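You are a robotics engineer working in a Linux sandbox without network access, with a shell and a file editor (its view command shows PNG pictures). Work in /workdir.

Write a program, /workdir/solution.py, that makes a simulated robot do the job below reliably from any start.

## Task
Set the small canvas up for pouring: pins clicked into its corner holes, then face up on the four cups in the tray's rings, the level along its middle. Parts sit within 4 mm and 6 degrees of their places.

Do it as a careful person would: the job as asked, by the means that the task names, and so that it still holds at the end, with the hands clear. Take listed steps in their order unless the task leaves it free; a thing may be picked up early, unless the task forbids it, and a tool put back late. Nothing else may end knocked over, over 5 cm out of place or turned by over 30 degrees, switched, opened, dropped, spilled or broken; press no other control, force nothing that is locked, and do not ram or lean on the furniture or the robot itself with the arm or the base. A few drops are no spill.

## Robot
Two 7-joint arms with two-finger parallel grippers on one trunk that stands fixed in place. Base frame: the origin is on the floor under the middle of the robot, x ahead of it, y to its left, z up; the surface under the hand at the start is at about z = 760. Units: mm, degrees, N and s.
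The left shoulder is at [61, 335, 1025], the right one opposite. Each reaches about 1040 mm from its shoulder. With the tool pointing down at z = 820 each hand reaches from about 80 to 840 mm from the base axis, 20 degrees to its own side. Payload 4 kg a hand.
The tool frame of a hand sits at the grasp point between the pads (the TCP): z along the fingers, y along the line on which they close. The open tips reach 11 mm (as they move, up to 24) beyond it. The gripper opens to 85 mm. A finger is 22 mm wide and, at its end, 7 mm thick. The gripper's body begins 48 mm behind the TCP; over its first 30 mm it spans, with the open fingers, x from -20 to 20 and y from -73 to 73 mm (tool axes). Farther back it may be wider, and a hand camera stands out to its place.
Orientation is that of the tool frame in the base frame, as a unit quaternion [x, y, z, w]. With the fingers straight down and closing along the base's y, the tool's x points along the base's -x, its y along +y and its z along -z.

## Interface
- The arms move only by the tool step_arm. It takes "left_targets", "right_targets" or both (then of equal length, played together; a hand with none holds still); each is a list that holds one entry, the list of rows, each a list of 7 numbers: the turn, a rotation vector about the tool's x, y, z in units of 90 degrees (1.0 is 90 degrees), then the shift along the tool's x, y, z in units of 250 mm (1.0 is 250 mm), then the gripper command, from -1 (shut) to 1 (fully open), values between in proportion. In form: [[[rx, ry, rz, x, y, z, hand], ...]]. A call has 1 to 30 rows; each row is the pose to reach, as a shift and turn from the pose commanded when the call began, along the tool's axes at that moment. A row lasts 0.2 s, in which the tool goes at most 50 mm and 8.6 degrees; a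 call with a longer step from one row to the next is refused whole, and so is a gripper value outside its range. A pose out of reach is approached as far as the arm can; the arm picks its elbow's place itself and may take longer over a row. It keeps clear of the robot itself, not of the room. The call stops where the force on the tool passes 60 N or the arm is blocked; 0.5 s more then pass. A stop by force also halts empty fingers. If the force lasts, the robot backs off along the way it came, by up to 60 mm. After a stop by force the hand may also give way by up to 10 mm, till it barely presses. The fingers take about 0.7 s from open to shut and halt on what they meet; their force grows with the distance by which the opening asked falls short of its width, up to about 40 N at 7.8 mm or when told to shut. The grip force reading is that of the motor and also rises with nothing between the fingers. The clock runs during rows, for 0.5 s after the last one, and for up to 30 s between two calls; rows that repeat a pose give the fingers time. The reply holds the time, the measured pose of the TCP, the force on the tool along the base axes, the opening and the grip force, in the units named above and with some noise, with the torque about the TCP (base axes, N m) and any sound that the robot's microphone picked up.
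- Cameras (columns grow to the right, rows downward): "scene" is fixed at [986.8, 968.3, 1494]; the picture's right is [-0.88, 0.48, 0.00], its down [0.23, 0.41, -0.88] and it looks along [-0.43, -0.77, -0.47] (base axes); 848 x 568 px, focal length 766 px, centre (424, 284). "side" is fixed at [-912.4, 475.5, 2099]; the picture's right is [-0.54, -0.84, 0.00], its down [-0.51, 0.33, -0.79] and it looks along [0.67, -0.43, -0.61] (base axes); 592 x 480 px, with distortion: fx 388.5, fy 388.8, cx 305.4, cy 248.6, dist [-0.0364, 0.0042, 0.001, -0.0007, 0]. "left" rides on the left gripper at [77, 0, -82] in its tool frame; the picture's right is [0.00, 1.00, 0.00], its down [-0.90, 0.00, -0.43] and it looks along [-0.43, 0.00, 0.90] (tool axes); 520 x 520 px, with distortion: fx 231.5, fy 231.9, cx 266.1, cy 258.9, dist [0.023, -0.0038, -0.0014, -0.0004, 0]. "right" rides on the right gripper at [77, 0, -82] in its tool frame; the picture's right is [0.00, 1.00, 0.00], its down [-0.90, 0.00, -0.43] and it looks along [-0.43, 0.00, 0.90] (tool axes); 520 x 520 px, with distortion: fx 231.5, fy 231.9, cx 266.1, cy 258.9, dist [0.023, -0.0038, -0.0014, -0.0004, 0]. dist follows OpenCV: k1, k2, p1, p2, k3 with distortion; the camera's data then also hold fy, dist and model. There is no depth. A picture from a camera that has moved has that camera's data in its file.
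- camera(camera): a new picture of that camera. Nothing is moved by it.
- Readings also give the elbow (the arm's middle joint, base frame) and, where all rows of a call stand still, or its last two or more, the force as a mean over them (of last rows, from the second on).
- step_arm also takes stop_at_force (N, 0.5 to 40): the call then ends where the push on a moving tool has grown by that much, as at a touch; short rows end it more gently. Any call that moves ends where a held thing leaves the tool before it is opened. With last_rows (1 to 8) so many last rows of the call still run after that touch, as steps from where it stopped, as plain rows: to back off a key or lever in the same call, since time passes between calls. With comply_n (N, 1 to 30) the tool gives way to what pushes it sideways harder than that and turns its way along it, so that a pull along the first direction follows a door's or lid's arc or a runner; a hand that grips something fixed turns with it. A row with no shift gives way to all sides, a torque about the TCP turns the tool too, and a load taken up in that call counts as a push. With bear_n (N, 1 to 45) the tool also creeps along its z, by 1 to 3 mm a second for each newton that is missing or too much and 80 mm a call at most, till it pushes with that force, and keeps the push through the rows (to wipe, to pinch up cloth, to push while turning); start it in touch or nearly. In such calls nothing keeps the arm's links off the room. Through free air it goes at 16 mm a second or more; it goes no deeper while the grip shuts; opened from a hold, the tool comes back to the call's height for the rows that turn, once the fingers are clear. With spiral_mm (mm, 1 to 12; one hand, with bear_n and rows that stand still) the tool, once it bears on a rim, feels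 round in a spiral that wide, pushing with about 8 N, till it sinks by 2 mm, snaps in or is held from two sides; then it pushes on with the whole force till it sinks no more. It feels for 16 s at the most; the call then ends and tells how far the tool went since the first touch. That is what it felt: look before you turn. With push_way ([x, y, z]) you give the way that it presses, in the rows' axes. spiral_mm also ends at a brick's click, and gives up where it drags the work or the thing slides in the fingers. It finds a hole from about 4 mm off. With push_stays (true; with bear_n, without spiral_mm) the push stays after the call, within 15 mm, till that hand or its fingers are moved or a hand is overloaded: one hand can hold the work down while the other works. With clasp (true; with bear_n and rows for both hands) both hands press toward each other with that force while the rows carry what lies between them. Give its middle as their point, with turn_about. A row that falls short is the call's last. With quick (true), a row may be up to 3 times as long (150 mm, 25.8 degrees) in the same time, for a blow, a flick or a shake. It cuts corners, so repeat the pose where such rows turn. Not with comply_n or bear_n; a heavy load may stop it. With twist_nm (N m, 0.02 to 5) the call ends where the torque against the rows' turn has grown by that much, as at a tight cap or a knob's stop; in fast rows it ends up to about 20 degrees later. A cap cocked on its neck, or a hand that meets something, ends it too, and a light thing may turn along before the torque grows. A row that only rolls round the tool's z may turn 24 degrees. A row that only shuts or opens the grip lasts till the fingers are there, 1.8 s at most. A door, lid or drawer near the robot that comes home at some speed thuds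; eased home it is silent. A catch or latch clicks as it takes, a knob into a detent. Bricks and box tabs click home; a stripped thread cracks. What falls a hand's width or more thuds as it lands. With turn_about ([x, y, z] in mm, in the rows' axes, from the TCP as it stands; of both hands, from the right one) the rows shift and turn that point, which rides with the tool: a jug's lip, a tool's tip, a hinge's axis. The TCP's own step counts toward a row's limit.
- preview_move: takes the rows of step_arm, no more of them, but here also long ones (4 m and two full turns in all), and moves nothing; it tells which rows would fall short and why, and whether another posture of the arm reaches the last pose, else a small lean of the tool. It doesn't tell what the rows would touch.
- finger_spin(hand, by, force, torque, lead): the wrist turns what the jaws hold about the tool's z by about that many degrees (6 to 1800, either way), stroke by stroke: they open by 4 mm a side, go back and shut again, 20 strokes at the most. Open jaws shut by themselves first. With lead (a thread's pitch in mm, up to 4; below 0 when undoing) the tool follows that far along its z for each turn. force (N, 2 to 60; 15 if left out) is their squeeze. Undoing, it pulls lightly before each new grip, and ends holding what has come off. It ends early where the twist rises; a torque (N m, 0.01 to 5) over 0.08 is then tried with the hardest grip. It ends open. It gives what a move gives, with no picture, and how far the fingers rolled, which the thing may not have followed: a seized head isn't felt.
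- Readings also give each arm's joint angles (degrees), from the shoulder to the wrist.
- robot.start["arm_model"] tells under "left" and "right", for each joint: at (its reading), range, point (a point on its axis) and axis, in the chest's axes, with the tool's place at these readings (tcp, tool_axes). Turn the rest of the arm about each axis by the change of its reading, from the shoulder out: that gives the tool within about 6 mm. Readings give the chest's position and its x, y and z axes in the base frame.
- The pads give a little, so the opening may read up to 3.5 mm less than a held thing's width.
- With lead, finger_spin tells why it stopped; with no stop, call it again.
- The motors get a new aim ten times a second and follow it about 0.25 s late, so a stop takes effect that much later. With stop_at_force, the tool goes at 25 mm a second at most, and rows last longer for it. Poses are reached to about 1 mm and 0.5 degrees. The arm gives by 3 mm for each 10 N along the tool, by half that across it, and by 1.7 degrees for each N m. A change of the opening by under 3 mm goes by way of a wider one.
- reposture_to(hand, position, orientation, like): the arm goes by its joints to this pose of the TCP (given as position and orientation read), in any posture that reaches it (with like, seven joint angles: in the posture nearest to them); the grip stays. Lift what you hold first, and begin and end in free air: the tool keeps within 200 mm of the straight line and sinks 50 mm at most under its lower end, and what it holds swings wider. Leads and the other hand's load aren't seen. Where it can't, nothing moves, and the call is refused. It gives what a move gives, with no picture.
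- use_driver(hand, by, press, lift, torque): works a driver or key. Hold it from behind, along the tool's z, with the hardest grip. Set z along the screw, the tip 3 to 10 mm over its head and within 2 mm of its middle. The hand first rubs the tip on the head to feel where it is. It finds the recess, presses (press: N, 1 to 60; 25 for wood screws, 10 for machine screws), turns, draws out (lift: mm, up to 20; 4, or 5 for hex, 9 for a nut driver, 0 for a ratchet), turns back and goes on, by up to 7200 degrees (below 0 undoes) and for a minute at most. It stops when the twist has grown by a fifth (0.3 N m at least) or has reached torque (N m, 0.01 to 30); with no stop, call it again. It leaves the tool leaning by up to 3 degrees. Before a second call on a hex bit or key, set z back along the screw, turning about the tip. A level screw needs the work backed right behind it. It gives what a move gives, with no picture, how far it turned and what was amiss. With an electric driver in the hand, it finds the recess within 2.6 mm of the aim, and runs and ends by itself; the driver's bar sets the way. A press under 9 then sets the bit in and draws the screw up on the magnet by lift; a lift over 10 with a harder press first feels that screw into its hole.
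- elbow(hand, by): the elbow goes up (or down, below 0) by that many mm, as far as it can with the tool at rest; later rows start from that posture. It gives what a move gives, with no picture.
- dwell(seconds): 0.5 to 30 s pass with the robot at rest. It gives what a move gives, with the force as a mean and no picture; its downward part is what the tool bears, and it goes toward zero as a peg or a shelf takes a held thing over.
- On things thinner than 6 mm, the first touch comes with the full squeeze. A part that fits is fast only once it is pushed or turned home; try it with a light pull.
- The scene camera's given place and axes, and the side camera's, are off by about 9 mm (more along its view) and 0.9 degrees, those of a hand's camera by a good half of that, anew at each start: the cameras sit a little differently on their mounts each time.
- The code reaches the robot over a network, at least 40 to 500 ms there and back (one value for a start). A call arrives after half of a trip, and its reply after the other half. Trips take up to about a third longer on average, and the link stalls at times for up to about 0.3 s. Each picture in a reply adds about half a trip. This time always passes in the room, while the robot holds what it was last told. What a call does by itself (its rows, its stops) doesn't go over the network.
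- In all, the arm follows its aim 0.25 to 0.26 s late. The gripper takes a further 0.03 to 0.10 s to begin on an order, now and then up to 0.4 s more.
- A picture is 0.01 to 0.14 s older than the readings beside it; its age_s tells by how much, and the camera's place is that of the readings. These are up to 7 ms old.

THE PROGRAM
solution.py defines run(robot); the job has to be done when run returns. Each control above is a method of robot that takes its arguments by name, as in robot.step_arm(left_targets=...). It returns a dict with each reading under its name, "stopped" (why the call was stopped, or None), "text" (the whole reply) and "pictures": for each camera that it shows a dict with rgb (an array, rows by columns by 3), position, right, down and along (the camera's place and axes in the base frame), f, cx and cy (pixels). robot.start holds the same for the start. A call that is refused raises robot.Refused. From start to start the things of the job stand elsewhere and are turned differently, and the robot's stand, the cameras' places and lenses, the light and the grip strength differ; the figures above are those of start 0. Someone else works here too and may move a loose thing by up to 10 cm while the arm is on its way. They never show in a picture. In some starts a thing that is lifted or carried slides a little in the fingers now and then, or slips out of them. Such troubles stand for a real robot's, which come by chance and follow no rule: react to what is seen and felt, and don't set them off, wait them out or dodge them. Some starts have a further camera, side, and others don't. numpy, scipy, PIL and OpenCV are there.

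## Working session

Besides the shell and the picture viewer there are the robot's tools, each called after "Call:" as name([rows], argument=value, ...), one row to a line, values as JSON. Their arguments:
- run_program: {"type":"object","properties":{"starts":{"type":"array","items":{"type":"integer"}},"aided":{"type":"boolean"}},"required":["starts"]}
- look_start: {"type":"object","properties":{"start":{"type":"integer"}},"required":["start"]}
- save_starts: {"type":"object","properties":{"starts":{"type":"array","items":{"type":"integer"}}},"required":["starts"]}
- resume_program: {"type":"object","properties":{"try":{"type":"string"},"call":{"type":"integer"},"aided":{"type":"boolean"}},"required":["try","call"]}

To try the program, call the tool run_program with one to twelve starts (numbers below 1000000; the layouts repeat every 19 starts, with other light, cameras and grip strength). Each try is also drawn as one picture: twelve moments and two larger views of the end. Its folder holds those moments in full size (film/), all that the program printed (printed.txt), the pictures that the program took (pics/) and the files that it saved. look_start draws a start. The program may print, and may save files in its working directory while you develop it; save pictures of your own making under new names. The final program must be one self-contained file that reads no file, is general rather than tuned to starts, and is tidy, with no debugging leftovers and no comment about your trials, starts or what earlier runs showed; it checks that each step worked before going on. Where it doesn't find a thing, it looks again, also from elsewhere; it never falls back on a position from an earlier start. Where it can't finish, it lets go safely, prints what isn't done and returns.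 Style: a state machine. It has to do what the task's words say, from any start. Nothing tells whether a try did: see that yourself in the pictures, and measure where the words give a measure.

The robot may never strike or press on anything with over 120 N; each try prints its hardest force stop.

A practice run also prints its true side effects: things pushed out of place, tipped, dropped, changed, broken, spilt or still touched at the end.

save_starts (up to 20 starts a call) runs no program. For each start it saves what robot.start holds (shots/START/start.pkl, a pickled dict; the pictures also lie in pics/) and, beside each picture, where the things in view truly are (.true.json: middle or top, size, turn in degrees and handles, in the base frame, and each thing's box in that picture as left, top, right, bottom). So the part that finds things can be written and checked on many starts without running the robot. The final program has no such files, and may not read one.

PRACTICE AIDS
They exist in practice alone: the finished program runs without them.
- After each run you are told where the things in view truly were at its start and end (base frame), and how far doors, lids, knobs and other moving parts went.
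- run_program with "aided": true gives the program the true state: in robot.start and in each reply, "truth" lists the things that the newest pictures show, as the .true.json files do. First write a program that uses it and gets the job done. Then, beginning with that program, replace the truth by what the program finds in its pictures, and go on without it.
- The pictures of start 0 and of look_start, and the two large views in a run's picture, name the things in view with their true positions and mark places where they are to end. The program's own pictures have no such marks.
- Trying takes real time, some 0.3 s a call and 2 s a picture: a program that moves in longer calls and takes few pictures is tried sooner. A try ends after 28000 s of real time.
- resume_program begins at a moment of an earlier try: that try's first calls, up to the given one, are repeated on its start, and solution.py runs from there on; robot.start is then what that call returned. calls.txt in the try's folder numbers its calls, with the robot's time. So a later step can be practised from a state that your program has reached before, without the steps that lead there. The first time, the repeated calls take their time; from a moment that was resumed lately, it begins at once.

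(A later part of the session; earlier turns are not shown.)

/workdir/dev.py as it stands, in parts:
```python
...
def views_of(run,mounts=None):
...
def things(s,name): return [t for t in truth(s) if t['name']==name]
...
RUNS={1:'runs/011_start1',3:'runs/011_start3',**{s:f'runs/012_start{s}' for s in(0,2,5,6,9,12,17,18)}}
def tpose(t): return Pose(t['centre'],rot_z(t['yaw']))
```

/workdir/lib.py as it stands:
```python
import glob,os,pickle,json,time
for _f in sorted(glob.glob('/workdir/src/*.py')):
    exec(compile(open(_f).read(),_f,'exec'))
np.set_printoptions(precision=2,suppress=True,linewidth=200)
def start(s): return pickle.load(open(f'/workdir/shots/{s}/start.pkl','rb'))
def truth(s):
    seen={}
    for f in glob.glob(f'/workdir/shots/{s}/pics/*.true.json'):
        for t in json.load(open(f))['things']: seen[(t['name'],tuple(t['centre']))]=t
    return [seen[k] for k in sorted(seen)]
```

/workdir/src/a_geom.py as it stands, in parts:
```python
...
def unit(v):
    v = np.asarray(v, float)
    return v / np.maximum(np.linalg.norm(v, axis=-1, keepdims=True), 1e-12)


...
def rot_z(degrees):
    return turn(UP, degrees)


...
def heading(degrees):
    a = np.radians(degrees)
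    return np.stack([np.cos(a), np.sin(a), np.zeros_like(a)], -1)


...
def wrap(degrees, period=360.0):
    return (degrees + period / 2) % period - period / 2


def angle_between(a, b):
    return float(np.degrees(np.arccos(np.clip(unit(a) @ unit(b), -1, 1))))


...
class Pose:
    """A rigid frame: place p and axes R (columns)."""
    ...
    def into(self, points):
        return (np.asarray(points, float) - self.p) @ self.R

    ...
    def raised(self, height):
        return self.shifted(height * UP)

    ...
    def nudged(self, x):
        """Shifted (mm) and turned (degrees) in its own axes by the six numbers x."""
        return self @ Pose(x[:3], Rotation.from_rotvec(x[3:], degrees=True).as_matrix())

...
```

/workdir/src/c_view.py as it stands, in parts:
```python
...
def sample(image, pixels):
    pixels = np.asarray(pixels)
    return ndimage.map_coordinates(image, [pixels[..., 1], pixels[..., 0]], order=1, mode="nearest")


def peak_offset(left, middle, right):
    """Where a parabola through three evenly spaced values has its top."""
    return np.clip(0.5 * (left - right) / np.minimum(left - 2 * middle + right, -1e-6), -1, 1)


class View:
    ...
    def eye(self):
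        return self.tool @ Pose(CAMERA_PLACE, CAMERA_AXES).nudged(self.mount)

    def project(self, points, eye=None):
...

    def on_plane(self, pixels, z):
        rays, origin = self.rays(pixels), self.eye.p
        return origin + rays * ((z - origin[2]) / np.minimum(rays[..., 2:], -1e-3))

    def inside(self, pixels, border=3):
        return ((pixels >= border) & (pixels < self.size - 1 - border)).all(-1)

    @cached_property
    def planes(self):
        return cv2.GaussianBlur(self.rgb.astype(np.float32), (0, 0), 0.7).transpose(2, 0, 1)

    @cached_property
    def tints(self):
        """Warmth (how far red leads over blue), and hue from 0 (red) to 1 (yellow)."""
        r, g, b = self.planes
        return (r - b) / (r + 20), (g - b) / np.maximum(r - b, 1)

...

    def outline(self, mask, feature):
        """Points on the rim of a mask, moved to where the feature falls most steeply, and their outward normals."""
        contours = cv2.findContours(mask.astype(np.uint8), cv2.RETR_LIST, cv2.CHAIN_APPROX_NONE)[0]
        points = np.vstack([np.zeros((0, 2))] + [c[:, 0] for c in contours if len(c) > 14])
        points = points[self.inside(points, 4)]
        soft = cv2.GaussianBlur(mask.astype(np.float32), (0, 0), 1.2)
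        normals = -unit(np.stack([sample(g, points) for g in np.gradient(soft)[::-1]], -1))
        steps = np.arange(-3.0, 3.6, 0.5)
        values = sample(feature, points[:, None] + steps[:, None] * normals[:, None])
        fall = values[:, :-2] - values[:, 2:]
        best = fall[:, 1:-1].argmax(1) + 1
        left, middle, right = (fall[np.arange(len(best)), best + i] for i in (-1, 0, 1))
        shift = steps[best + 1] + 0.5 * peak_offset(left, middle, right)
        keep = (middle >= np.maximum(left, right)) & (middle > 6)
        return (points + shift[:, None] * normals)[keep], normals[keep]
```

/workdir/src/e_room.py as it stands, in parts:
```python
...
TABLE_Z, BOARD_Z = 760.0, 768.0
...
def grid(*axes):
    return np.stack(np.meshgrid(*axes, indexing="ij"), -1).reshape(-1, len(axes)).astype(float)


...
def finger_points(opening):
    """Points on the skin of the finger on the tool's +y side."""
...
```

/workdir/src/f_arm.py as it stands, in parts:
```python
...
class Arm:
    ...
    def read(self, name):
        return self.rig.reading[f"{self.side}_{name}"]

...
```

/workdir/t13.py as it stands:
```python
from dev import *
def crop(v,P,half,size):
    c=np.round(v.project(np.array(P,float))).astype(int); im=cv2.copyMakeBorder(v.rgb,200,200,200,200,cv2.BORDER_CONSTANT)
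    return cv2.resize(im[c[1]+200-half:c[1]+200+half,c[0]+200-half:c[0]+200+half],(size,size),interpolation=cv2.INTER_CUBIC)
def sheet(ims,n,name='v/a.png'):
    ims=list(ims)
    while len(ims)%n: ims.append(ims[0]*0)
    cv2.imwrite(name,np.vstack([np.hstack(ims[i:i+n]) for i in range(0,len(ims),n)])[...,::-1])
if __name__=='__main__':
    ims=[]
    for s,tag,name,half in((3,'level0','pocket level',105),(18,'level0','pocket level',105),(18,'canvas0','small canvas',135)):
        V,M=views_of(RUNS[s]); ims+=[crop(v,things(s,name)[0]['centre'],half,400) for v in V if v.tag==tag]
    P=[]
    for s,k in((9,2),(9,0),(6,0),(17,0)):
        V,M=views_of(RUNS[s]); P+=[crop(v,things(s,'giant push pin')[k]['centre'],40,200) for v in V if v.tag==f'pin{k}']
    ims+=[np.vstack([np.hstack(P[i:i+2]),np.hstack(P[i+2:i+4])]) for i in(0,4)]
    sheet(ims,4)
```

View /workdir/v/a.png

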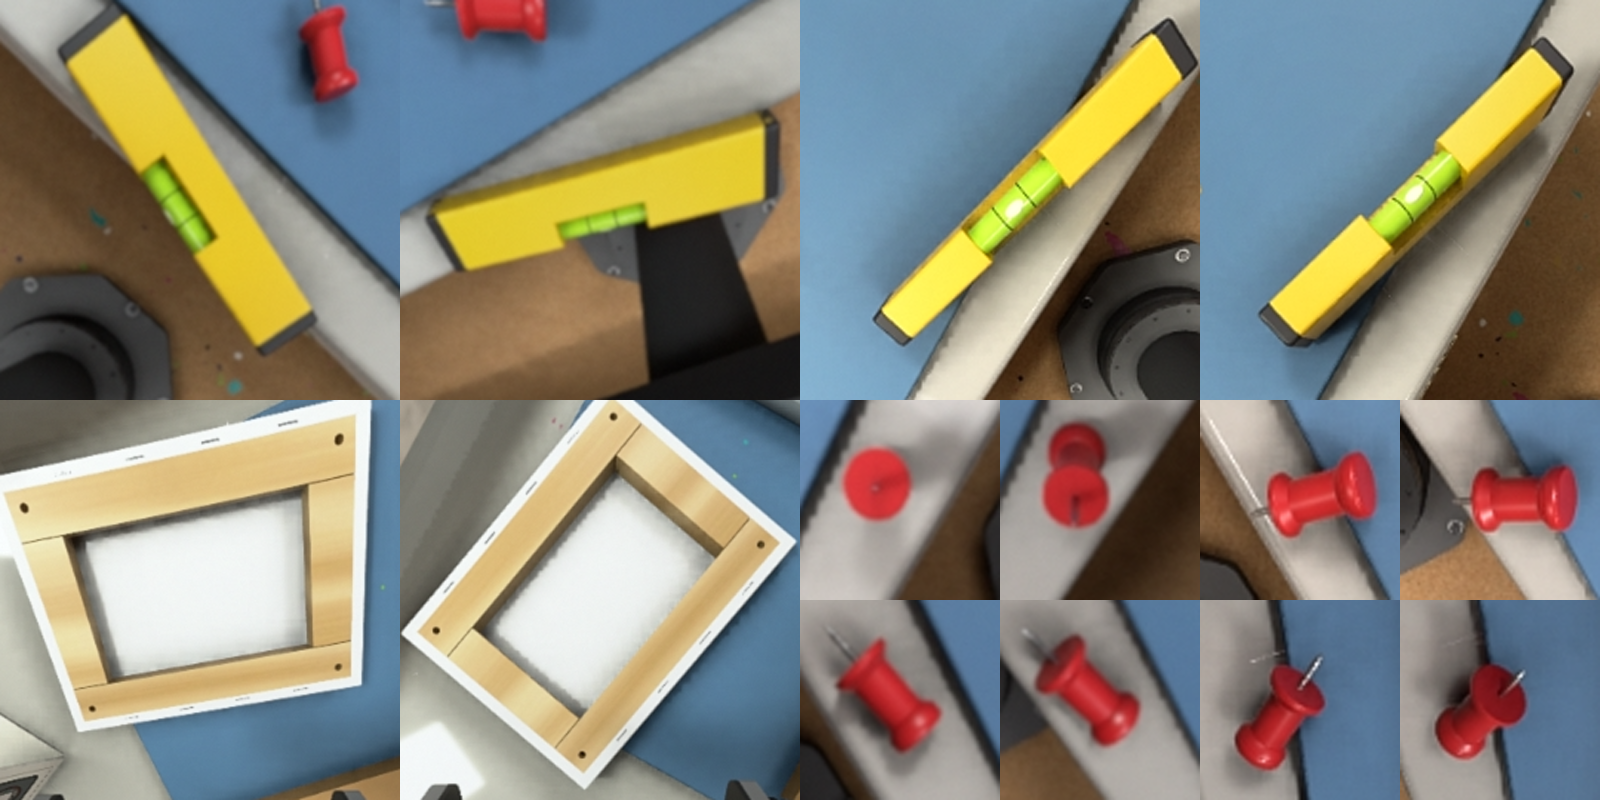

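```bash
cd /workdir; mv src/e_room.py src/c_room.py; mv src/c_view.py src/d_view.py; mv src/d_pin.py src/g_pin.py; mv src/f_arm.py src/h_arm.py
python3 - <<'E'
s=open('src/d_view.py').read()
a=s.index('    @cached_property\n    def planes'); b=s.index('    def outline')
s=s[:a]+'''    def sees(self, pixels):
        """Which pixels lie in the picture and are not hidden by the hand itself."""
        return self.inside(pixels) & (sample(self.open_sight, pixels) > 0.9)

    @cached_property
    def open_sight(self):
        sight, finger = np.ones(self.rgb.shape[:2], np.float32), finger_points(self.opening)
        for part in (finger, finger * [1, -1, 1], grid([-20, 20], [-45, 45], [-46, -80])):
            corners = np.round(self.project(self.tool.out(part))).astype(np.int32)
            cv2.fillConvexPoly(sight, cv2.convexHull(corners), 0.0)
        return cv2.erode(sight, np.ones((5, 5), np.uint8))

    @cached_property
    def planes(self):
        return cv2.GaussianBlur(self.rgb.astype(np.float32), (0, 0), 0.7).transpose(2, 0, 1).copy()

    @property
    def tints(self):
        """Warmth (how far red leads over blue), and hue from 0 (red) to 1 (yellow)."""
        r, g, b = self.planes
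        return (r - b) / (r + 20), (g - b) / np.maximum(r - b, 1)

    def tone(self, name):
        """A grey picture in which things of one colour stand out bright."""
        r, g, b = self.planes
        return {"white": lambda: r, "dark": lambda: -g, "warm": lambda: r - b, "wood": lambda: -b, "blue": lambda: -r,
                "red": lambda: r - g, "yellow": lambda: 1.5 * g - 0.3 * r - 1.2 * b}[name]()

    def colour(self, name):
        """From 0 to 1, how surely each pixel has that colour."""
        warmth, hue = self.tints
        r, g, b = self.planes
        return {"orange": lambda: ramp(warmth, 0.1, 0.3) * ramp(hue, 0.05, 0.12) * ramp(hue, 0.62, 0.5),
                "wood": lambda: ramp(warmth, 0.1, 0.3) * ramp(hue, 0.3, 0.45) * ramp(warmth, 0.7, 0.6),
                "yellow": lambda: ramp(warmth, 0.45, 0.6) * ramp(hue, 0.62, 0.72),
                "green": lambda: ramp((g - b) / (g + 20), 0.3, 0.45) * ramp((g - r) / (g + 20), 0.0, 0.08),
                "blue": lambda: ramp(warmth, -0.12, -0.25),
                "red": lambda: ramp((r - g) / (r + 20), 0.26, 0.4) * ramp(warmth, 0.2, 0.3) * ramp(hue, 0.18, 0.1),
                }[name]()

'''+s[b:]
s=s.replace('''def peak_offset''','''def ramp(values, zero, one):
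    return np.clip((values - zero) / (one - zero), 0, 1)


def peak_offset''')
s+='''class Chart:
    """Pictures laid onto one level plane and seen from above."""

    CELL = 2.5

    def __init__(self, views, z, centre=(620, 0), half=(340, 660)):
        xs, ys = (np.arange(c - h, c + h, self.CELL) for c, h in zip(centre, half))
        self.places = grid(xs, ys, [z]).reshape(len(xs), len(ys), 3)
        self.views = views
        self.pixels = [view.project(self.places).astype(np.float32) for view in views]
        self.seen = [view.sees(pixels) for view, pixels in zip(views, self.pixels)]

    def layers(self, picture_of):
        return [cv2.remap(picture_of(view), pixels, None, cv2.INTER_LINEAR)
                for view, pixels in zip(self.views, self.pixels)]

    def mean(self, layers):
        total = np.sum([layer * seen for layer, seen in zip(layers, self.seen)], 0)
        return (total / np.maximum(np.sum(self.seen, 0), 1)).astype(np.float32)

    def colour(self, name):
        return self.mean(self.layers(lambda view: view.colour(name)))

    def stencil(self, radius):
        steps = np.arange(-(radius // self.CELL), radius // self.CELL + 1) * self.CELL
        return grid(steps, steps, [0]).reshape(len(steps), len(steps), 3)

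    def match(self, image, pattern, radius, yaws):
        """Where and how turned the image is bright on a pattern's first area and dark on its second."""
        stencil, best = self.stencil(radius), (-np.inf, None)
        for yaw in yaws:
            own = np.abs(stencil @ rot_z(yaw))
            bright, dark = pattern(own[..., 0], own[..., 1])
            kernel = (bright / bright.sum() - dark / dark.sum()).astype(np.float32)
            score = cv2.filter2D(image, -1, kernel, borderType=cv2.BORDER_CONSTANT)
            cell = np.unravel_index(score.argmax(), score.shape)
            if score[cell] > best[0]:
                best = float(score[cell]), Pose(self.places[cell], rot_z(yaw))
        return best


'''
open('src/d_view.py','w').write(s)
E
cat > src/e_fit.py <<'E'
# ---------------------------------------------------------------- fitting shapes to pictures

# A shape is a function of the eye's place in the shape's frame. It lists the edges in sight as
# (tone, edge), where an edge holds points, their tangents and points on the tone's bright side.

def circle(centre, radius, count, outward=True):
    ring = heading(np.arange(count) * 360 / count)
    return np.array([centre + radius * ring, np.cross(UP, ring), centre + (radius - 2 * outward + 1) * ring])


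def line(a, b, bright, spacing=6.0):
    a, b = np.array(a, float), np.array(b, float)
    count = max(2, int(np.linalg.norm(b - a) / spacing))
    points = a + np.linspace(0.5, count - 0.5, count)[:, None] / count * (b - a)
    return np.array([points, 0 * points + unit(b - a), points + unit(bright)])


def rectangle(half_x, half_y, z, spacing=6.0, outward=True):
    corners = np.array([[1, 1, 1], [-1, 1, 1], [-1, -1, 1], [1, -1, 1]]) * [half_x, half_y, z]
    return np.hstack([line(a, b, np.cross(UP, b - a) * (2 * outward - 1), spacing)
                      for a, b in zip(corners, np.roll(corners, -1, 0))])


def box_outline(half, eye, spacing=6.0, ends=True):
    """The edges of a box that border its faces in sight; without `ends` its x faces don't count."""
    half, edges = np.array(half, float), []
    for i, j, k in ((0, 1, 2), (1, 2, 0), (2, 0, 1)):
        for sj, sk in ((1, 1), (1, -1), (-1, 1), (-1, -1)):
            facing = [sign * eye[axis] > half[axis] and (ends or axis > 0) for axis, sign in ((j, sj), (k, sk))]
            if facing[0] != facing[1]:
                along, sides = np.eye(3)[i] * half[i], (np.eye(3)[j] * sj, np.eye(3)[k] * sk)
                middle = (sides[0] + sides[1]) * half
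                edges.append(line(middle - along, middle + along, -sides[facing[0]], spacing))
    return np.hstack(edges) if edges else np.zeros((3, 0, 3))


def trace(view, shape, pose, reach):
    """Look up to `reach` pixels across each edge. Gives the points, normals, pixels found and their weights."""
    found = []
    steps = np.arange(-reach - 1, reach + 1.1, 0.5)
    for tone, (points, tangents, bright) in shape(pose.into(view.eye.p)):
        pixels, ahead, inner = (view.project(pose.out(p)) for p in (points, points + 0.5 * tangents, bright))
        normals = unit(ahead - pixels)[:, ::-1] * [1, -1]
        normals *= np.where((normals * (pixels - inner)).sum(1, keepdims=True) < 0, -1, 1)
        seen = view.sees(pixels - 2 * normals) & view.sees(pixels + 2 * normals)
        points, pixels, normals = points[seen], pixels[seen], normals[seen]
        values = sample(view.tone(tone), pixels[:, None] + steps[:, None] * normals[:, None])
        fall = values[:, :-2] - values[:, 2:]
        inner_fall = fall[:, 1:-1]
        peaks = np.where((inner_fall >= fall[:, :-2]) & (inner_fall >= fall[:, 2:]), np.maximum(inner_fall, 0), 0)
        best = (np.sqrt(peaks) * np.exp(-0.6 * (steps[2:-2] / reach) ** 2)).argmax(1)
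        index = np.arange(len(best))
        shift = steps[best + 2] + 0.5 * peak_offset(*(fall[index, best + i] for i in range(3)))
        found.append((points, normals, pixels + shift[:, None] * normals, ramp(peaks[index, best], 3, 12)))
    return [np.concatenate(part) for part in zip(*found)]


def fit(shape, guess, views, slack, reaches=(8, 4, 2, 2), mount=None):
    """The pose near the guess that lays the shape's edges on those in the pictures, and the share of them that hold.

    `slack` tells how far the guess may be off, in mm and degrees along its own axes.
    A camera's `mount` that is given is corrected too.
    """
    slack = np.concatenate([slack, [] if mount is None else [6, 6, 6, 0.7, 0.7, 0.7]])
    free = np.flatnonzero(slack)

    def posed(x):
        change = np.zeros(len(slack))
        change[free] = x * slack[free]
        if mount is not None:
            mount[:] = change[6:]
        return guess.nudged(change[:6])

    def misses(x):
        pose = posed(x)
        return np.concatenate([((view.project(pose.out(points)) - pixels) * normals).sum(1)
                               for view, (points, normals, pixels, _) in zip(views, traces)])

    x = np.zeros(len(free))
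    if mount is not None:
        x[-6:] = mount / slack[-6:]
    for reach in reaches:
        traces = [trace(view, shape, posed(x), reach) for view in views]
        weights = np.concatenate([t[3] for t in traces])
        if len(weights) < 12:
            return guess, 0.0
        x = robust_solve(lambda x: misses(x) * weights, x, reach / 5)
    return posed(x), float(np.mean((np.abs(misses(x)) < 0.9) * weights))


def robust_solve(residuals, x, scale, rounds=8):
    """Least squares that gives little heed to residuals beyond `scale`; x is expected within about 1 of zero."""
    for _ in range(rounds):
        now = residuals(x)
        slopes = np.array([(residuals(x + 1e-3 * e) - now) / 1e-3 for e in np.eye(len(x))]).T
        change = np.zeros(len(x))
        for _ in range(6):
            heed = slopes.T / (1 + ((now + slopes @ change) / scale) ** 2)
            change = -np.linalg.solve(heed @ slopes + np.eye(len(x)), heed @ now + x)
        x = x + change
        if np.abs(slopes @ change).max() < 0.05:
            break
    return x


E
cat > src/f_things.py <<'E'
# ---------------------------------------------------------------- the things of the job

# Each thing has its frame at its middle, x along its length and z up as it normally stands.
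CORNERS = grid([-85.5, 85.5], [-60, 60], [0])          # of the tray's rings and of the canvas's holes
BOARD, TRAY, CORK = np.array([380, 165, 4.0]), np.array([140, 112.5, 8.0]), np.array([95, 20, 8.0])
CANVAS, LEVEL = np.array([101.5, 76, 9.0]), np.array([75, 9, 15.0])
BAR, BORDER = 32.0, 8.0                                # widths of the canvas's frame and of the cloth on its back
FLOOR_Z, RING_Z = 771.0, 776.0                         # the tray's floor and the top of its rings
CUP_HALF, CUP_TOP, CUP_RIM = 25.5, 20.5, 29.0
FLAT = np.array([10, 10, 0, 0, 0, 5])                  # the slack of a thing that lies flat at a known height


def within(x, y, half, margin=0.0):
    return (x < half[0] + margin) & (y < half[1] + margin)


def tray_shape(eye):
    edges = []
    for centre in CORNERS:
        for radius, outward in ((34.0, True), (31.3, False)):
            edge = circle(centre, radius, 36, outward)
            wall_in_sight = ((eye - edge[0]) * (edge[0] - edge[2])).sum(1) > 0
            edge[..., 2] -= wall_in_sight * (RING_Z - FLOOR_Z)
            edges.append(edge)
    return [("warm", np.hstack(edges))]


def board_shape(eye):
    return [("blue", box_outline(BOARD, eye, 12))]


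def cork_shape(eye):
    return [("warm", box_outline(CORK, eye))]


def canvas_back_shape(eye):
    """The canvas with its z out of the back: the wood's border and the holes."""
    holes = [circle(corner + CANVAS[2] * UP, 2.3, 8) for corner in CORNERS]
    return [("wood", rectangle(CANVAS[0] - BORDER, CANVAS[1] - BORDER, CANVAS[2], 5)), ("dark", np.hstack(holes))]


def cup_shape(eye):
    rim = circle((1 - CUP_HALF) * UP, CUP_RIM, 48)
    wall_in_sight = ((eye - rim[0]) * (rim[0] - rim[2] + 0.16 * UP)).sum(1) > 0
    return [("white", np.hstack([circle(CUP_HALF * UP, CUP_TOP, 40), rim[:, wall_in_sight]]))]


def level_shape(eye):
    edge = box_outline(LEVEL - [5, 0, 0], eye, 3.5, ends=False)
    return [("yellow", edge[:, (np.abs(edge[0, :, 0]) > 24) | (edge[0, :, 2] < 0)])]


def find_tray(views):
    def rings(x, y):
        off = np.abs(np.hypot(x - CORNERS[-1, 0], y - CORNERS[-1, 1]) - 32.7)
        return off < 4, (off > 8) & (off < 14)

    chart = Chart(views, RING_Z, half=(300, 400))
    score, guess = chart.match(chart.colour("orange"), rings, 155, range(0, 180, 3))
    return guess if score > 0.08 else None


def find_board(views):
    def rim(x, y):
        return within(x, y, BOARD) & ~within(x, y, BOARD, -20), within(x, y, BOARD, 20) & ~within(x, y, BOARD)

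    chart = Chart(views, BOARD_Z)
    score, guess = chart.match(chart.colour("blue"), rim, 440, range(70, 111, 2))
    return fit(board_shape, guess.raised(-BOARD[2]), views, FLAT)[0] if score > 0.3 else None


def find_canvas(views, **area):
    """The canvas lying face down."""
    def frame(x, y):
        wood = within(x, y, CANVAS, -BORDER - 1) & ~within(x, y, CANVAS, -BAR + 1)
        cloth = within(x, y, CANVAS, 2) & ~within(x, y, CANVAS, -BORDER + 1) | within(x, y, CANVAS, -BAR - 10)
        return wood, cloth

    chart = Chart(views, BOARD_Z + 2 * CANVAS[2], **area)
    score, guess = chart.match(chart.colour("wood"), frame, 132, range(0, 180, 4))
    pose, share = fit(canvas_back_shape, guess.raised(-CANVAS[2]), views, [8, 8, 4, 2, 2, 4])
    return pose if score > 0.3 and share > 0.45 else None


def find_cork(views, canvas):
    def bar(x, y):
        return within(x, y, CORK), within(x, y, CORK, 15) & ~within(x, y, CORK, 4)

    chart = Chart(views, BOARD_Z + 2 * CORK[2])
    wood = chart.colour("wood")
    if canvas is not None:
        wood[within(*np.abs(canvas.into(chart.places))[..., :2].transpose(2, 0, 1), CANVAS)] = 0
    score, guess = chart.match(wood, bar, 120, range(0, 180, 4))
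    return fit(cork_shape, guess.raised(-CORK[2]), views, FLAT)[0] if score > 0.5 else None


def fit_cup(guess, views):
    pose, _ = fit(cup_shape, guess, views, [8, 8, 5, 0, 0, 0], (6, 3))
    return fit(cup_shape, pose.raised(CUP_HALF) @ Pose(-CUP_HALF * UP), views, [4, 4, 4, 10, 10, 0], (5, 3, 2))


def find_cups(views, **area):
    """Cups that stand upside down show as bright discs, in the same place from everywhere."""
    chart = Chart(views, BOARD_Z + 2 * CUP_HALF - 2, **area)
    slopes = [np.array(np.gradient(layer)) for layer in chart.layers(lambda view: view.tone("white"))]
    slopes = [slope / (np.linalg.norm(slope, axis=0) + 8) for slope in slopes]
    stencil = chart.stencil(28)
    ring = np.exp(-((np.linalg.norm(stencil, axis=-1) - CUP_TOP) / 3) ** 2)
    score = sum(cv2.filter2D(chart.mean([slope[i] for slope in slopes]), -1,
                             (-unit(stencil)[..., i] * ring / ring.sum()).astype(np.float32)) for i in (0, 1))
    cups = []
    for cell in zip(*np.nonzero((score == ndimage.maximum_filter(score, 15)) & (score > 0.15))):
        pose, share = fit_cup(Pose(chart.places[cell]).raised(-CUP_HALF), views)
        cups.append((share, pose, score[cell]))
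    return sorted(cups, key=lambda cup: -cup[0])


def find_level(views, z=BOARD_Z, **area):
    """The level on a surface near that height, upright or on its side."""
    def bar(x, y):
        return within(x, y, [70, 11]), within(x, y, [90, 36]) & ~within(x, y, [76, 24])

    chart = Chart(views, z + LEVEL[2], **area)
    score, guess = chart.match(chart.colour("yellow"), bar, 100, range(0, 180, 4))
    if score < 0.35:
        return None
    upright, lying = (fit(level_shape, guess.nudged([0, 0, rise, roll, 0, 0]), views, [8, 8, 6, 5, 3, 4], (12, 6, 3, 2))
                      for rise, roll in ((-2, 0), (-9, 90)))
    if upright[1] >= lying[1]:
        pose, share = upright
    else:
        pose, share = lying
        vial = grid(range(-15, 16, 5), [0], [6, 9, 12])
        green = [sum(sample(view.colour("green"), view.project(pose.out(vial * side))).sum() for view in views)
                 for side in (1, -1)]
        pose = pose.nudged([0, 0, 0, 180 * (green[1] > green[0]), 0, 0])
    return pose, upright[1], lying[1]


E
cat > t14.py <<'E'
from dev import *
import sys
def err(P,t,dz=0):
    if P is None: return 'None'
    return '%5.1f %5.1f %5.1f |%5.1f t%.1f'%(*(P.p-t['centre']),wrap(P.yaw-t['yaw'],180),angle_between(P.R[:,2],UP))
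MO={}
for s,run in RUNS.items():
    V,M=views_of(run); t0=time.time()
    S=[v for v in V if v.tag=='survey']; g=lambda n:things(s,n)[0]
    tray=find_tray(S); out='%2d rough %s'%(s,err(tray,g('drip tray')))
    for h in M:
        C=[v for v in V if v.tag=='calib' and v.hand==h]
        P,q=fit(tray_shape,tray,C,[10,10,.2,0,0,4],(14,8,4,2,2),M[h]); out+='\n    %s %s q%.2f %s'%(h[0],err(P,g('drip tray')),q,M[h])
    MO[s]=M
    print(out,'%.1fs'%(time.time()-t0))
pickle.dump(MO,open('mounts.pkl','wb'))
E
python3 t14.py
```

```text
 1 rough   2.5  -5.0   0.0 |  0.0 t0.0
    l   0.1  -0.6  -0.0 | -0.2 t0.0 q0.81 [ 2.41  4.21 -9.02  0.62 -0.83  0.15]
    r  -0.1   0.1   0.1 |  0.4 t0.0 q0.84 [-3.33  3.96 -0.43 -0.13 -0.12 -0.08] 1.7s
 3 rough   5.0  -2.5   0.0 |  0.0 t0.0
    l   0.1   0.0   0.1 |  0.0 t0.0 q0.85 [-1.5   2.46 -4.34 -0.63 -0.06 -0.27]
    r   0.2   0.1   0.1 |  0.0 t0.0 q0.82 [ 1.92  1.75 -6.69 -0.52 -0.17  0.09] 1.7s
 0 rough   3.5  -2.0   0.0 |  0.0 t0.0
    l   0.3  -0.2   0.3 |  0.5 t0.0 q0.78 [ 4.39  0.41  2.5  -0.13 -0.43 -0.12]
    r   0.1  -0.1   0.2 |  0.2 t0.0 q0.80 [ 0.14  4.63 -4.9  -0.33 -0.28  0.35] 2.0s
 2 rough   0.0   0.0   0.0 |  0.0 t0.0
    l   0.2  -0.3   0.2 |  0.2 t0.0 q0.76 [ 2.95 -2.03 10.79 -0.25 -0.03 -0.2 ]
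    r   0.2  -0.1   0.3 |  0.1 t0.0 q0.79 [ 3.19 -1.72  6.95  0.14 -0.34 -0.21] 2.1s
 5 rough  -2.5   2.5   0.0 |  0.0 t0.0
    l   0.5  -0.1   0.3 |  0.0 t0.0 q0.81 [ 2.8  -0.77  1.35 -0.21 -0.1   0.19]
    r   0.5  -0.0   0.4 |  0.1 t0.0 q0.82 [-0.89 -5.39 -3.73  0.42  0.34  0.15] 2.0s
 6 rough  -5.0   0.5   0.0 |  0.0 t0.0
    l   0.6   0.4   0.3 | -0.4 t0.0 q0.78 [-1.97 -0.08  6.67  0.63  0.09 -0.03]
    r   0.6   0.6   0.3 | -0.6 t0.0 q0.81 [ 6.68 -6.1  -6.06  0.03 -0.23  0.31] 1.8s
 9 rough   0.0   0.0   0.0 |  0.0 t0.0
    l   0.2   0.0   0.3 |  0.4 t0.0 q0.77 [ 5.82 -1.23 14.88 -0.25  0.39 -0.07]
    r   0.2   0.2   0.3 |  0.0 t0.0 q0.79 [ 1.06 -4.58  0.4  -0.13  0.04 -0.47] 2.0s
12 rough   7.5   2.5   0.0 |  0.0 t0.0
    l   0.4  -0.2   0.2 |  0.2 t0.0 q0.80 [ 5.45 -1.54  7.06 -0.87 -0.03  0.05]
    r   0.3   0.2   0.2 |  0.4 t0.0 q0.78 [ 0.89 -3.82  6.91 -0.86 -0.2  -0.37] 2.2s
17 rough  -1.0   3.0   0.0 |  1.0 t0.0
    l   0.8  -0.1   0.4 | -0.2 t0.0 q0.79 [ 4.73 -3.32  1.69 -0.07  0.06 -0.46]
    r   0.8  -0.0   0.3 | -0.3 t0.0 q0.80 [-3.44 -3.04  1.17 -0.14 -0.36 -0.39] 2.3s
18 rough   2.5   0.0   0.0 |  0.0 t0.0
    l   0.2   0.1   0.3 | -0.0 t0.0 q0.79 [ 1.85  2.72  4.03  0.05 -0.26  0.79]
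    r   0.2   0.1   0.2 |  0.2 t0.0 q0.76 [-4.2  -5.09  6.92 -0.26 -0.26 -0.14] 2.6s
```

```bash
cd /workdir; cat > t15.py <<'E'
from dev import *
MO=pickle.load(open('mounts.pkl','rb'))
rows=[]
for s,run in RUNS.items():
    V,M=views_of(run,MO[s]); t=things(s,'drip tray')[0]
    for h in M:
        C=[v for v in V if v.tag=='calib' and v.hand==h]
        P,q=fit(tray_shape,tpose(t),C,[10,10,.2,0,0,4],(4,2,2),M[h])
        for v in C:
            pts,n,px,w=trace(v,tray_shape,P,2); r=((px-v.project(P.out(pts)))*n).sum(1)
            c=CORNERS[np.linalg.norm(pts[:,None,:2]-CORNERS[:,:2],axis=2).argmin(1)]
            rad=np.linalg.norm((pts-c)[:,:2],axis=1); e=P.into(v.eye.p); d=np.linalg.norm(e-pts,axis=1)
            slope=((e-pts)[:,:2]*unit((pts-c)[:,:2])).sum(1)/e[2]
            rows.append(np.c_[rad>33,slope,r*d/231,w,r])
R=np.vstack(rows); R=R[R[:,3]>.9]
for outer in(1,0):
    for a in np.arange(-1,1,.2):
        m=(R[:,0]==outer)&(R[:,1]>=a)&(R[:,1]<a+.2)
        if m.sum()>20: print(outer,'%.1f'%(a+.1),m.sum(),np.percentile(R[m,2],[25,50,75]))
E
python3 t15.py
```

```text
1 -0.9 717 [-0.2  -0.02  0.14]
1 -0.7 1159 [-0.16  0.04  0.23]
1 -0.5 1510 [-0.11  0.06  0.25]
1 -0.3 1796 [0.06 0.27 0.48]
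1 -0.1 1684 [0.27 0.53 0.73]
1 0.1 1520 [0.12 0.38 0.62]
1 0.3 1317 [-0.45 -0.08  0.28]
1 0.5 598 [-1.01 -0.52 -0.02]
1 0.7 260 [-0.77 -0.3   0.19]
1 0.9 106 [-1.1  -0.52  0.22]
0 -0.9 364 [-1.82 -0.94 -0.4 ]
0 -0.7 751 [-1.42 -0.76 -0.25]
0 -0.5 1231 [-0.82 -0.29  0.14]
0 -0.3 1640 [-0.07  0.25  0.56]
0 -0.1 1672 [0.43 0.72 0.99]
0 0.1 1581 [0.36 0.62 0.88]
0 0.3 1605 [-0.    0.16  0.38]
0 0.5 852 [-0.37 -0.16  0.04]
0 0.7 515 [-0.56 -0.43 -0.22]
0 0.9 329 [-0.65 -0.48 -0.35]
```

```bash
cd /workdir; python3 - <<'E'
s=open('src/f_things.py').read()
a=s.index('def tray_shape'); b=s.index('def board_shape')
s=s[:a]+'''def tray_shape(eye):
    """The four rings, which are round in section."""
    core, tangents, _ = np.hstack([circle(centre + (RING_Z - BOARD_Z - TRAY[2]) * UP, RING_RADIUS, 36)
                                   for centre in CORNERS])
    across = 2.0 * unit(np.cross(tangents, core - eye))
    return [("warm", np.hstack([[core + side * across, tangents, core] for side in (1, -1)]))]


'''+s[b:]
s=s.replace("FLOOR_Z, RING_Z = 771.0, 776.0                         # the tray's floor and the top of its rings","FLOOR_Z, RING_Z, RING_RADIUS = 772.0, 774.0, 32.5      # the tray's floor and its rings")
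s=s.replace("CORNERS[-1, 1]) - 32.7)","CORNERS[-1, 1]) - RING_RADIUS)")
s=s.replace('''    chart = Chart(views, RING_Z, half=(300, 400))''','''    chart = Chart(views, RING_Z, half=(300, 400))''').replace("return guess if score > 0.08 else None","return guess.raised(BOARD_Z + TRAY[2] - RING_Z) if score > 0.08 else None")
open('src/f_things.py','w').write(s)
s=open('t15.py').read()
s=s.replace("np.c_[rad>33,","np.c_[rad>32.5,")
open('t15.py','w').write(s)
E
python3 t14.py | grep -v rough | cut -c1-90; python3 t15.py | awk 'NR%2==1'
```

```text
    l  -0.3  -0.3  -0.0 |  0.2 t0.0 q0.97 [ 1.68  3.96 -9.77  0.42 -0.51 -0.21]
    r  -0.0  -0.1   0.2 |  0.2 t0.0 q0.94 [-2.82  3.86 -1.31 -0.23 -0.29  0.08] 1.5s
    l   0.1   0.0   0.2 |  0.3 t0.0 q0.97 [-1.98  2.16 -5.13 -0.77  0.12 -0.45]
    r   0.2  -0.0   0.1 |  0.0 t0.0 q0.96 [ 2.4   1.91 -7.57 -0.57 -0.25  0.02] 2.0s
    l   0.3  -0.2   0.3 |  0.6 t0.0 q0.95 [ 4.13 -0.03  1.76 -0.29 -0.32 -0.23]
    r   0.1  -0.1   0.2 |  0.2 t0.0 q0.96 [ 0.04  3.9  -5.55 -0.57 -0.3   0.43] 2.0s
    l   0.1  -0.3   0.3 | -0.1 t0.0 q0.95 [ 2.8  -2.42 10.05 -0.41 -0.1   0.03]
    r   0.2  -0.2   0.3 | -0.0 t0.0 q0.96 [ 2.72 -2.    6.42  0.   -0.29 -0.08] 2.1s
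    l   0.5  -0.1   0.3 | -0.2 t0.0 q0.96 [ 2.83 -0.96  0.72 -0.33 -0.17  0.34]
    r   0.4  -0.1   0.4 |  0.1 t0.0 q0.98 [-1.17 -5.5  -4.21  0.34  0.38  0.17] 2.3s
    l   0.6   0.4   0.3 | -0.6 t0.0 q0.95 [-1.89 -0.51  6.08  0.46 -0.03  0.21]
    r   0.6   0.5   0.3 | -0.6 t0.0 q0.97 [ 6.23 -5.88 -6.39  0.02 -0.14  0.34] 2.4s
    l   0.1   0.1   0.3 |  0.2 t0.0 q0.94 [ 5.72 -1.14 14.26 -0.31  0.35  0.08]
    r   0.1   0.2   0.4 | -0.0 t0.0 q0.96 [ 0.79 -4.8  -0.01 -0.25  0.08 -0.4 ] 2.2s
    l   0.3  -0.1   0.1 | -0.0 t0.0 q0.95 [ 5.37 -1.22  6.59 -0.85 -0.09  0.23]
    r   0.2   0.1   0.3 |  0.2 t0.0 q0.96 [ 1.09 -3.75  6.46 -0.92 -0.31 -0.24] 2.2s
    l   0.8  -0.1   0.4 | -0.4 t0.0 q0.95 [ 4.89 -3.62  1.12 -0.21 -0.03 -0.32]
    r   0.7  -0.1   0.3 | -0.5 t0.0 q0.95 [-3.69 -2.99  0.61 -0.21 -0.37 -0.21] 1.9s
    l   0.2   0.1   0.3 | -0.0 t0.0 q0.95 [ 1.95  3.17  3.43  0.09 -0.28  0.8 ]
    r   0.2   0.1   0.3 |  0.1 t0.0 q0.94 [-3.88 -5.08  6.   -0.33 -0.36 -0.09] 1.5s
1 -0.9 720 [0.63 0.82 1.06]
1 -0.5 1510 [0.46 0.66 0.87]
1 -0.1 1683 [-0.01  0.16  0.35]
1 0.3 1543 [-0.19  0.01  0.17]
1 0.7 480 [0.07 0.32 0.54]
0 -0.9 675 [-0.01  0.26  0.62]
0 -0.5 1563 [0.05 0.23 0.44]
0 -0.1 1723 [-0.22 -0.02  0.15]
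0 0.3 1625 [-0.25 -0.06  0.11]
0 0.7 522 [-0.29 -0.1   0.09]
```

```bash
cd /workdir; python3 - <<'E'
s=open('src/f_things.py').read()
s=s.replace("across = 2.0 * unit(np.cross(tangents, core - eye))","across = unit(np.cross(tangents, core - eye)) * [1.95, 1.95, 3.2]").replace("which are round in section","which are oval in section")
s=s.replace("772.0, 774.0, 32.5 ","772.0, 774.3, 32.6 ")
open('src/f_things.py','w').write(s)
E
python3 t14.py | grep -v rough | cut -c1-46 | paste - - ; cat > t16.py <<'E'
from dev import *
def err(P,t):
    if P is None: return 'None'
    return '%5.1f %5.1f %5.1f|%4.1f t%4.1f'%(*(P.p-t['centre']),wrap(P.yaw-t['yaw'],180),angle_between(P.R[:,2],UP))
MO=pickle.load(open('mounts.pkl','rb'))
for s,run in RUNS.items():
    V,M=views_of(run,MO[s]); t0=time.time()
    S=[v for v in V if v.tag=='survey']; g=lambda n:things(s,n)[0]; T=lambda t:[v for v in V if v.tag==t]
    b=find_board(S); c=find_canvas(S); k=find_cork(S,c); l=find_level(S)
    c2,q=fit(canvas_back_shape,c,T('canvas0'),[4,4,2,1,1,2]); l2=find_level(T('level0'),centre=l[0].p[:2],half=(150,150))
    print('%2d'%s,'board',err(b,g('blue work board')),'cork',err(k,g('cork block')),'canv',err(c,g('small canvas')),'close',err(c2,g('small canvas')),'%.2f'%q)
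    print('   level',err(l[0],g('pocket level')),'%.2f %.2f'%l[1:],'close',err(l2[0],g('pocket level')),'%.2f %.2f'%l2[1:],l2[0].R[:,2],'%.1fs'%(time.time()-t0))
E
python3 t16.py
```

```text
    l   0.1  -0.2  -0.0 |  0.1 t0.0 q0.98 [  1	    r  -0.1  -0.1   0.1 |  0.2 t0.0 q0.99 [-2.
    l   0.1   0.1   0.1 |  0.2 t0.0 q1.00 [-1.	    r   0.2   0.0   0.1 | -0.0 t0.0 q1.00 [ 2.
    l   0.2  -0.1   0.2 |  0.4 t0.0 q0.97 [ 4.	    r   0.0  -0.1   0.1 |  0.2 t0.0 q1.00 [-0.
    l   0.0  -0.3   0.1 | -0.0 t0.0 q0.98 [ 2.	    r   0.2  -0.1   0.2 | -0.0 t0.0 q0.99 [ 2.
    l   0.4  -0.1   0.2 | -0.1 t0.0 q1.00 [ 2.	    r   0.4  -0.1   0.3 |  0.1 t0.0 q0.99 [-1.
    l   0.6   0.4   0.2 | -0.5 t0.0 q0.99 [-1.	    r   0.6   0.5   0.2 | -0.6 t0.0 q1.00 [ 6.
    l   0.1   0.1   0.4 |  0.2 t0.0 q0.98 [ 5.	    r   0.0   0.2   0.2 |  0.0 t0.0 q0.98 [ 0.
    l   0.3  -0.1   0.1 | -0.0 t0.0 q0.99 [ 5.	    r   0.2   0.1   0.2 |  0.3 t0.0 q0.99 [ 0.
    l   0.8  -0.1   0.3 | -0.3 t0.0 q0.98 [ 4.	    r   0.7  -0.0   0.2 | -0.4 t0.0 q0.98 [-3.
    l   0.1   0.1   0.2 | -0.2 t0.0 q0.99 [ 2.	    r   0.2   0.1   0.2 |  0.2 t0.0 q0.96 [-4.Traceback (most recent call last):
  File "/workdir/t16.py", line 9, in <module>
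    b=find_board(S); c=find_canvas(S); k=find_cork(S,c); l=find_level(S)
  File "/workdir/src/f_things.py", line 66, in find_board
    return fit(board_shape, guess.raised(-BOARD[2]), views, FLAT)[0] if score > 0.3 else None
           ~~~^^^^^^^^^^^^^^^^^^^^^^^^^^^^^^^^^^^^^^^^^^^^^^^^^^^
  File "/workdir/src/e_fit.py", line 83, in fit
    traces = [trace(view, shape, posed(x), reach) for view in views]
              ~~~~~^^^^^^^^^^^^^^^^^^^^^^^^^^^^^^
  File "/workdir/src/e_fit.py", line 41, in trace
    for tone, (points, tangents, bright) in shape(pose.into(view.eye.p)):
                                            ~~~~~^^^^^^^^^^^^^^^^^^^^^^^
  File "/workdir/src/f_things.py", line 26, in board_shape
    return [("blue", box_outline(BOARD, eye, 12))]
                     ~~~~~~~~~~~^^^^^^^^^^^^^^^^
  File "/workdir/src/e_fit.py", line 33, in box_outline
    edges.append(line(middle - along, middle + along, -sides[facing[0]], spacing))
                                                       ~~~~~^^^^^^^^^^^
TypeError: tuple indices must be integers or slices, not numpy.bool
```

```bash
cd /workdir; sed -i 's/-sides\[facing\[0\]\]/-sides[int(facing[0])]/' src/e_fit.py; python3 t16.py
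```

```text
 1 board  -0.1   0.3   0.0|-0.1 t 0.0 cork   0.5   0.5   0.0| 0.1 t 0.0 canv   0.7   0.5  -0.3|-0.0 t 0.4 close   0.0   0.4   0.5| 0.1 t 0.1 0.98
   level   1.1   0.9  -0.3| 0.3 t 0.6 0.69 0.37 close   0.3   0.9  -1.8| 0.3 t 3.0 0.61 0.33 [ 0.03 -0.04  1.  ] 8.9s
 3 board  -0.5   0.1   0.0|-0.1 t 0.0 cork  -0.2   0.3   0.0| 0.1 t 0.0 canv   0.0   0.1   0.0| 0.2 t 0.3 close   0.2   0.3   0.2| 0.2 t 0.2 0.99
   level  -1.2   1.0  -1.6| 0.1 t77.3 0.52 0.56 close  -1.2   1.2  -2.1|-0.1 t79.6 0.48 0.60 [-0.96  0.22  0.18] 8.3s
 0 board  -0.2  -0.3   0.0|-0.0 t 0.0 cork   0.5   0.0   0.0| 0.1 t 0.0 canv   0.7  -0.1  -0.1|-0.0 t 0.2 close   0.2  -0.0   0.1| 0.0 t 0.4 0.99
   level  -1.4   0.2  -1.1|-0.5 t 3.9 0.73 0.41 close  -0.1   1.8  -3.0|-0.5 t 2.4 0.67 0.28 [-0.04 -0.01  1.  ] 6.8s
 2 board   0.0   0.1   0.0| 0.0 t 0.0 cork  -0.0  -0.1   0.0|-0.0 t 0.0 canv   0.1  -0.1  -0.1| 0.2 t 0.2 close   0.2  -0.1   0.1| 0.2 t 0.2 1.00
   level  -0.8  -0.3   0.0| 0.3 t 4.0 0.83 0.38 close   0.1   1.1  -2.1| 0.2 t 1.9 0.73 0.26 [-0.03  0.01  1.  ] 5.6s
 5 board   0.0   0.3   0.0|-0.0 t 0.0 cork   0.6   0.5   0.0|-0.1 t 0.0 canv   0.8   0.3  -0.2| 0.1 t 0.3 close   0.3   0.1   0.4| 0.1 t 0.2 1.00
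   level  -0.1  -0.6   0.6| 0.2 t 2.5 0.78 0.52 close   1.4  -1.7  -3.2| 0.1 t 5.6 0.82 0.36 [-0.01  0.1   1.  ] 5.7s
 6 board   0.2   0.5   0.0|-0.4 t 0.0 cork   0.4   1.2   0.0|-0.4 t 0.0 canv   0.1   0.3   0.1| 0.1 t 0.1 close   0.3  -0.3   0.4| 0.1 t 0.3 0.99
   level  -1.2   1.1  -0.5| 0.2 t 5.6 0.87 0.37 close  -1.0   0.9  -2.0| 0.1 t 2.4 0.97 0.13 [0.03 0.02 1.  ] 5.8s
 9 board  -0.6  -0.0   0.0| 0.1 t 0.0 cork  -0.8   0.1   0.0| 0.1 t 0.0 canv  -0.4   0.2  -0.1|-0.2 t 0.1 close   0.1  -0.1   0.3|-0.1 t 0.3 0.98
   level  -0.5   0.1  -0.1| 0.3 t 3.3 0.82 0.38 close   0.6   0.3  -2.4| 0.0 t 2.1 0.80 0.46 [-0.04  0.01  1.  ] 5.8s
12 board   0.0   0.3   0.0| 0.1 t 0.0 cork   0.6   0.4   0.0|-0.1 t 0.0 canv   0.4   0.4  -0.3|-0.1 t 0.3 close   0.1  -0.3   0.1|-0.0 t 0.2 0.99
   level   1.6   0.2   0.3|-0.0 t 0.8 0.52 0.32 close   1.2  -0.7  -1.7|-0.1 t 4.5 0.90 0.35 [-0.01  0.08  1.  ] 5.2s
17 board   0.6  -0.3   0.0|-0.3 t 0.0 cork   0.9  -0.0   0.0|-0.3 t 0.0 canv   0.7  -0.0   0.5|-0.1 t 0.4 close   0.6   0.5   0.6|-0.1 t 0.4 0.99
   level   0.8  -0.9   1.1| 0.3 t 2.3 0.70 0.40 close   0.7   1.0  -1.9|-0.3 t 2.6 0.65 0.25 [ 0.04 -0.02  1.  ] 6.0s
18 board  -1.0   0.5   0.0| 0.1 t 0.0 cork  -0.3   0.2   0.0|-0.2 t 0.0 canv   0.3  -0.2  -0.3|-0.2 t 0.3 close   0.1   0.0   0.7|-0.2 t 0.1 0.97
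   level  -0.9  -1.0   0.3| 0.7 t 0.7 0.69 0.40 close  -0.4  -0.4  -2.6| 0.7 t 1.3 0.54 0.20 [ 0.02 -0.01  1.  ] 5.7s
```

```bash
cd /workdir; python3 - <<'E'
s=open('src/d_view.py').read()
s=s.replace('''"yellow": lambda: 1.5 * g - 0.3 * r - 1.2 * b}''','''"yellow": lambda: 200 * (g - b) / (g + b + 60)}''')
open('src/d_view.py','w').write(s)
E
cat >> t13.py <<'E'
def overlay(v,shape,P,half,size,reach=3,centre=None):
    ctr=P.p if centre is None else centre
    im=crop(v,ctr,half,size); c=np.round(v.project(ctr)); k=size/2/half
    pts,n,px,w=trace(v,shape,P,reach); m=v.project(P.out(pts))
    f=lambda p:tuple(int(x) for x in np.round(((p-c+half+.5)*k-.5)*16))
    for a,b,ww in zip(m,px,w):
        cv2.circle(im,f(b),20,(255,0,255) if ww>.5 else (0,0,0),-1,shift=4); cv2.circle(im,f(a),14,(0,255,0),-1,shift=4)
    return im
E
cat > t17.py <<'E'
from t13 import *
MO=pickle.load(open('mounts.pkl','rb')); ims=[]
for s in(3,18,0,5):
    V,M=views_of(RUNS[s],MO[s]); t=things(s,'pocket level')[0]; C=[v for v in V if v.tag=='level0']
    l=find_level(C,centre=t['centre'][:2],half=(150,150)); print(l[0].p-t['centre'],l[0].R[:,2],l[1:])
    ims+=[overlay(v,level_shape,l[0],95,400) for v in C]
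sheet(ims,4)
E
python3 t17.py
```

```text
[-0.7   0.83  0.5 ] [-0.97  0.23 -0.01] (0.5402151942253113, 0.6809759140014648)
[-0.31  0.07 -0.93] [ 0.02 -0.01  1.  ] (0.8709554076194763, 0.4432373046875)
[-0.05  0.66 -0.28] [-0.04 -0.01  1.  ] (0.7155199646949768, 0.27964121103286743)
[ 0.86 -1.2  -1.58] [-0.02  0.06  1.  ] (0.885869562625885, 0.36390453577041626)
```

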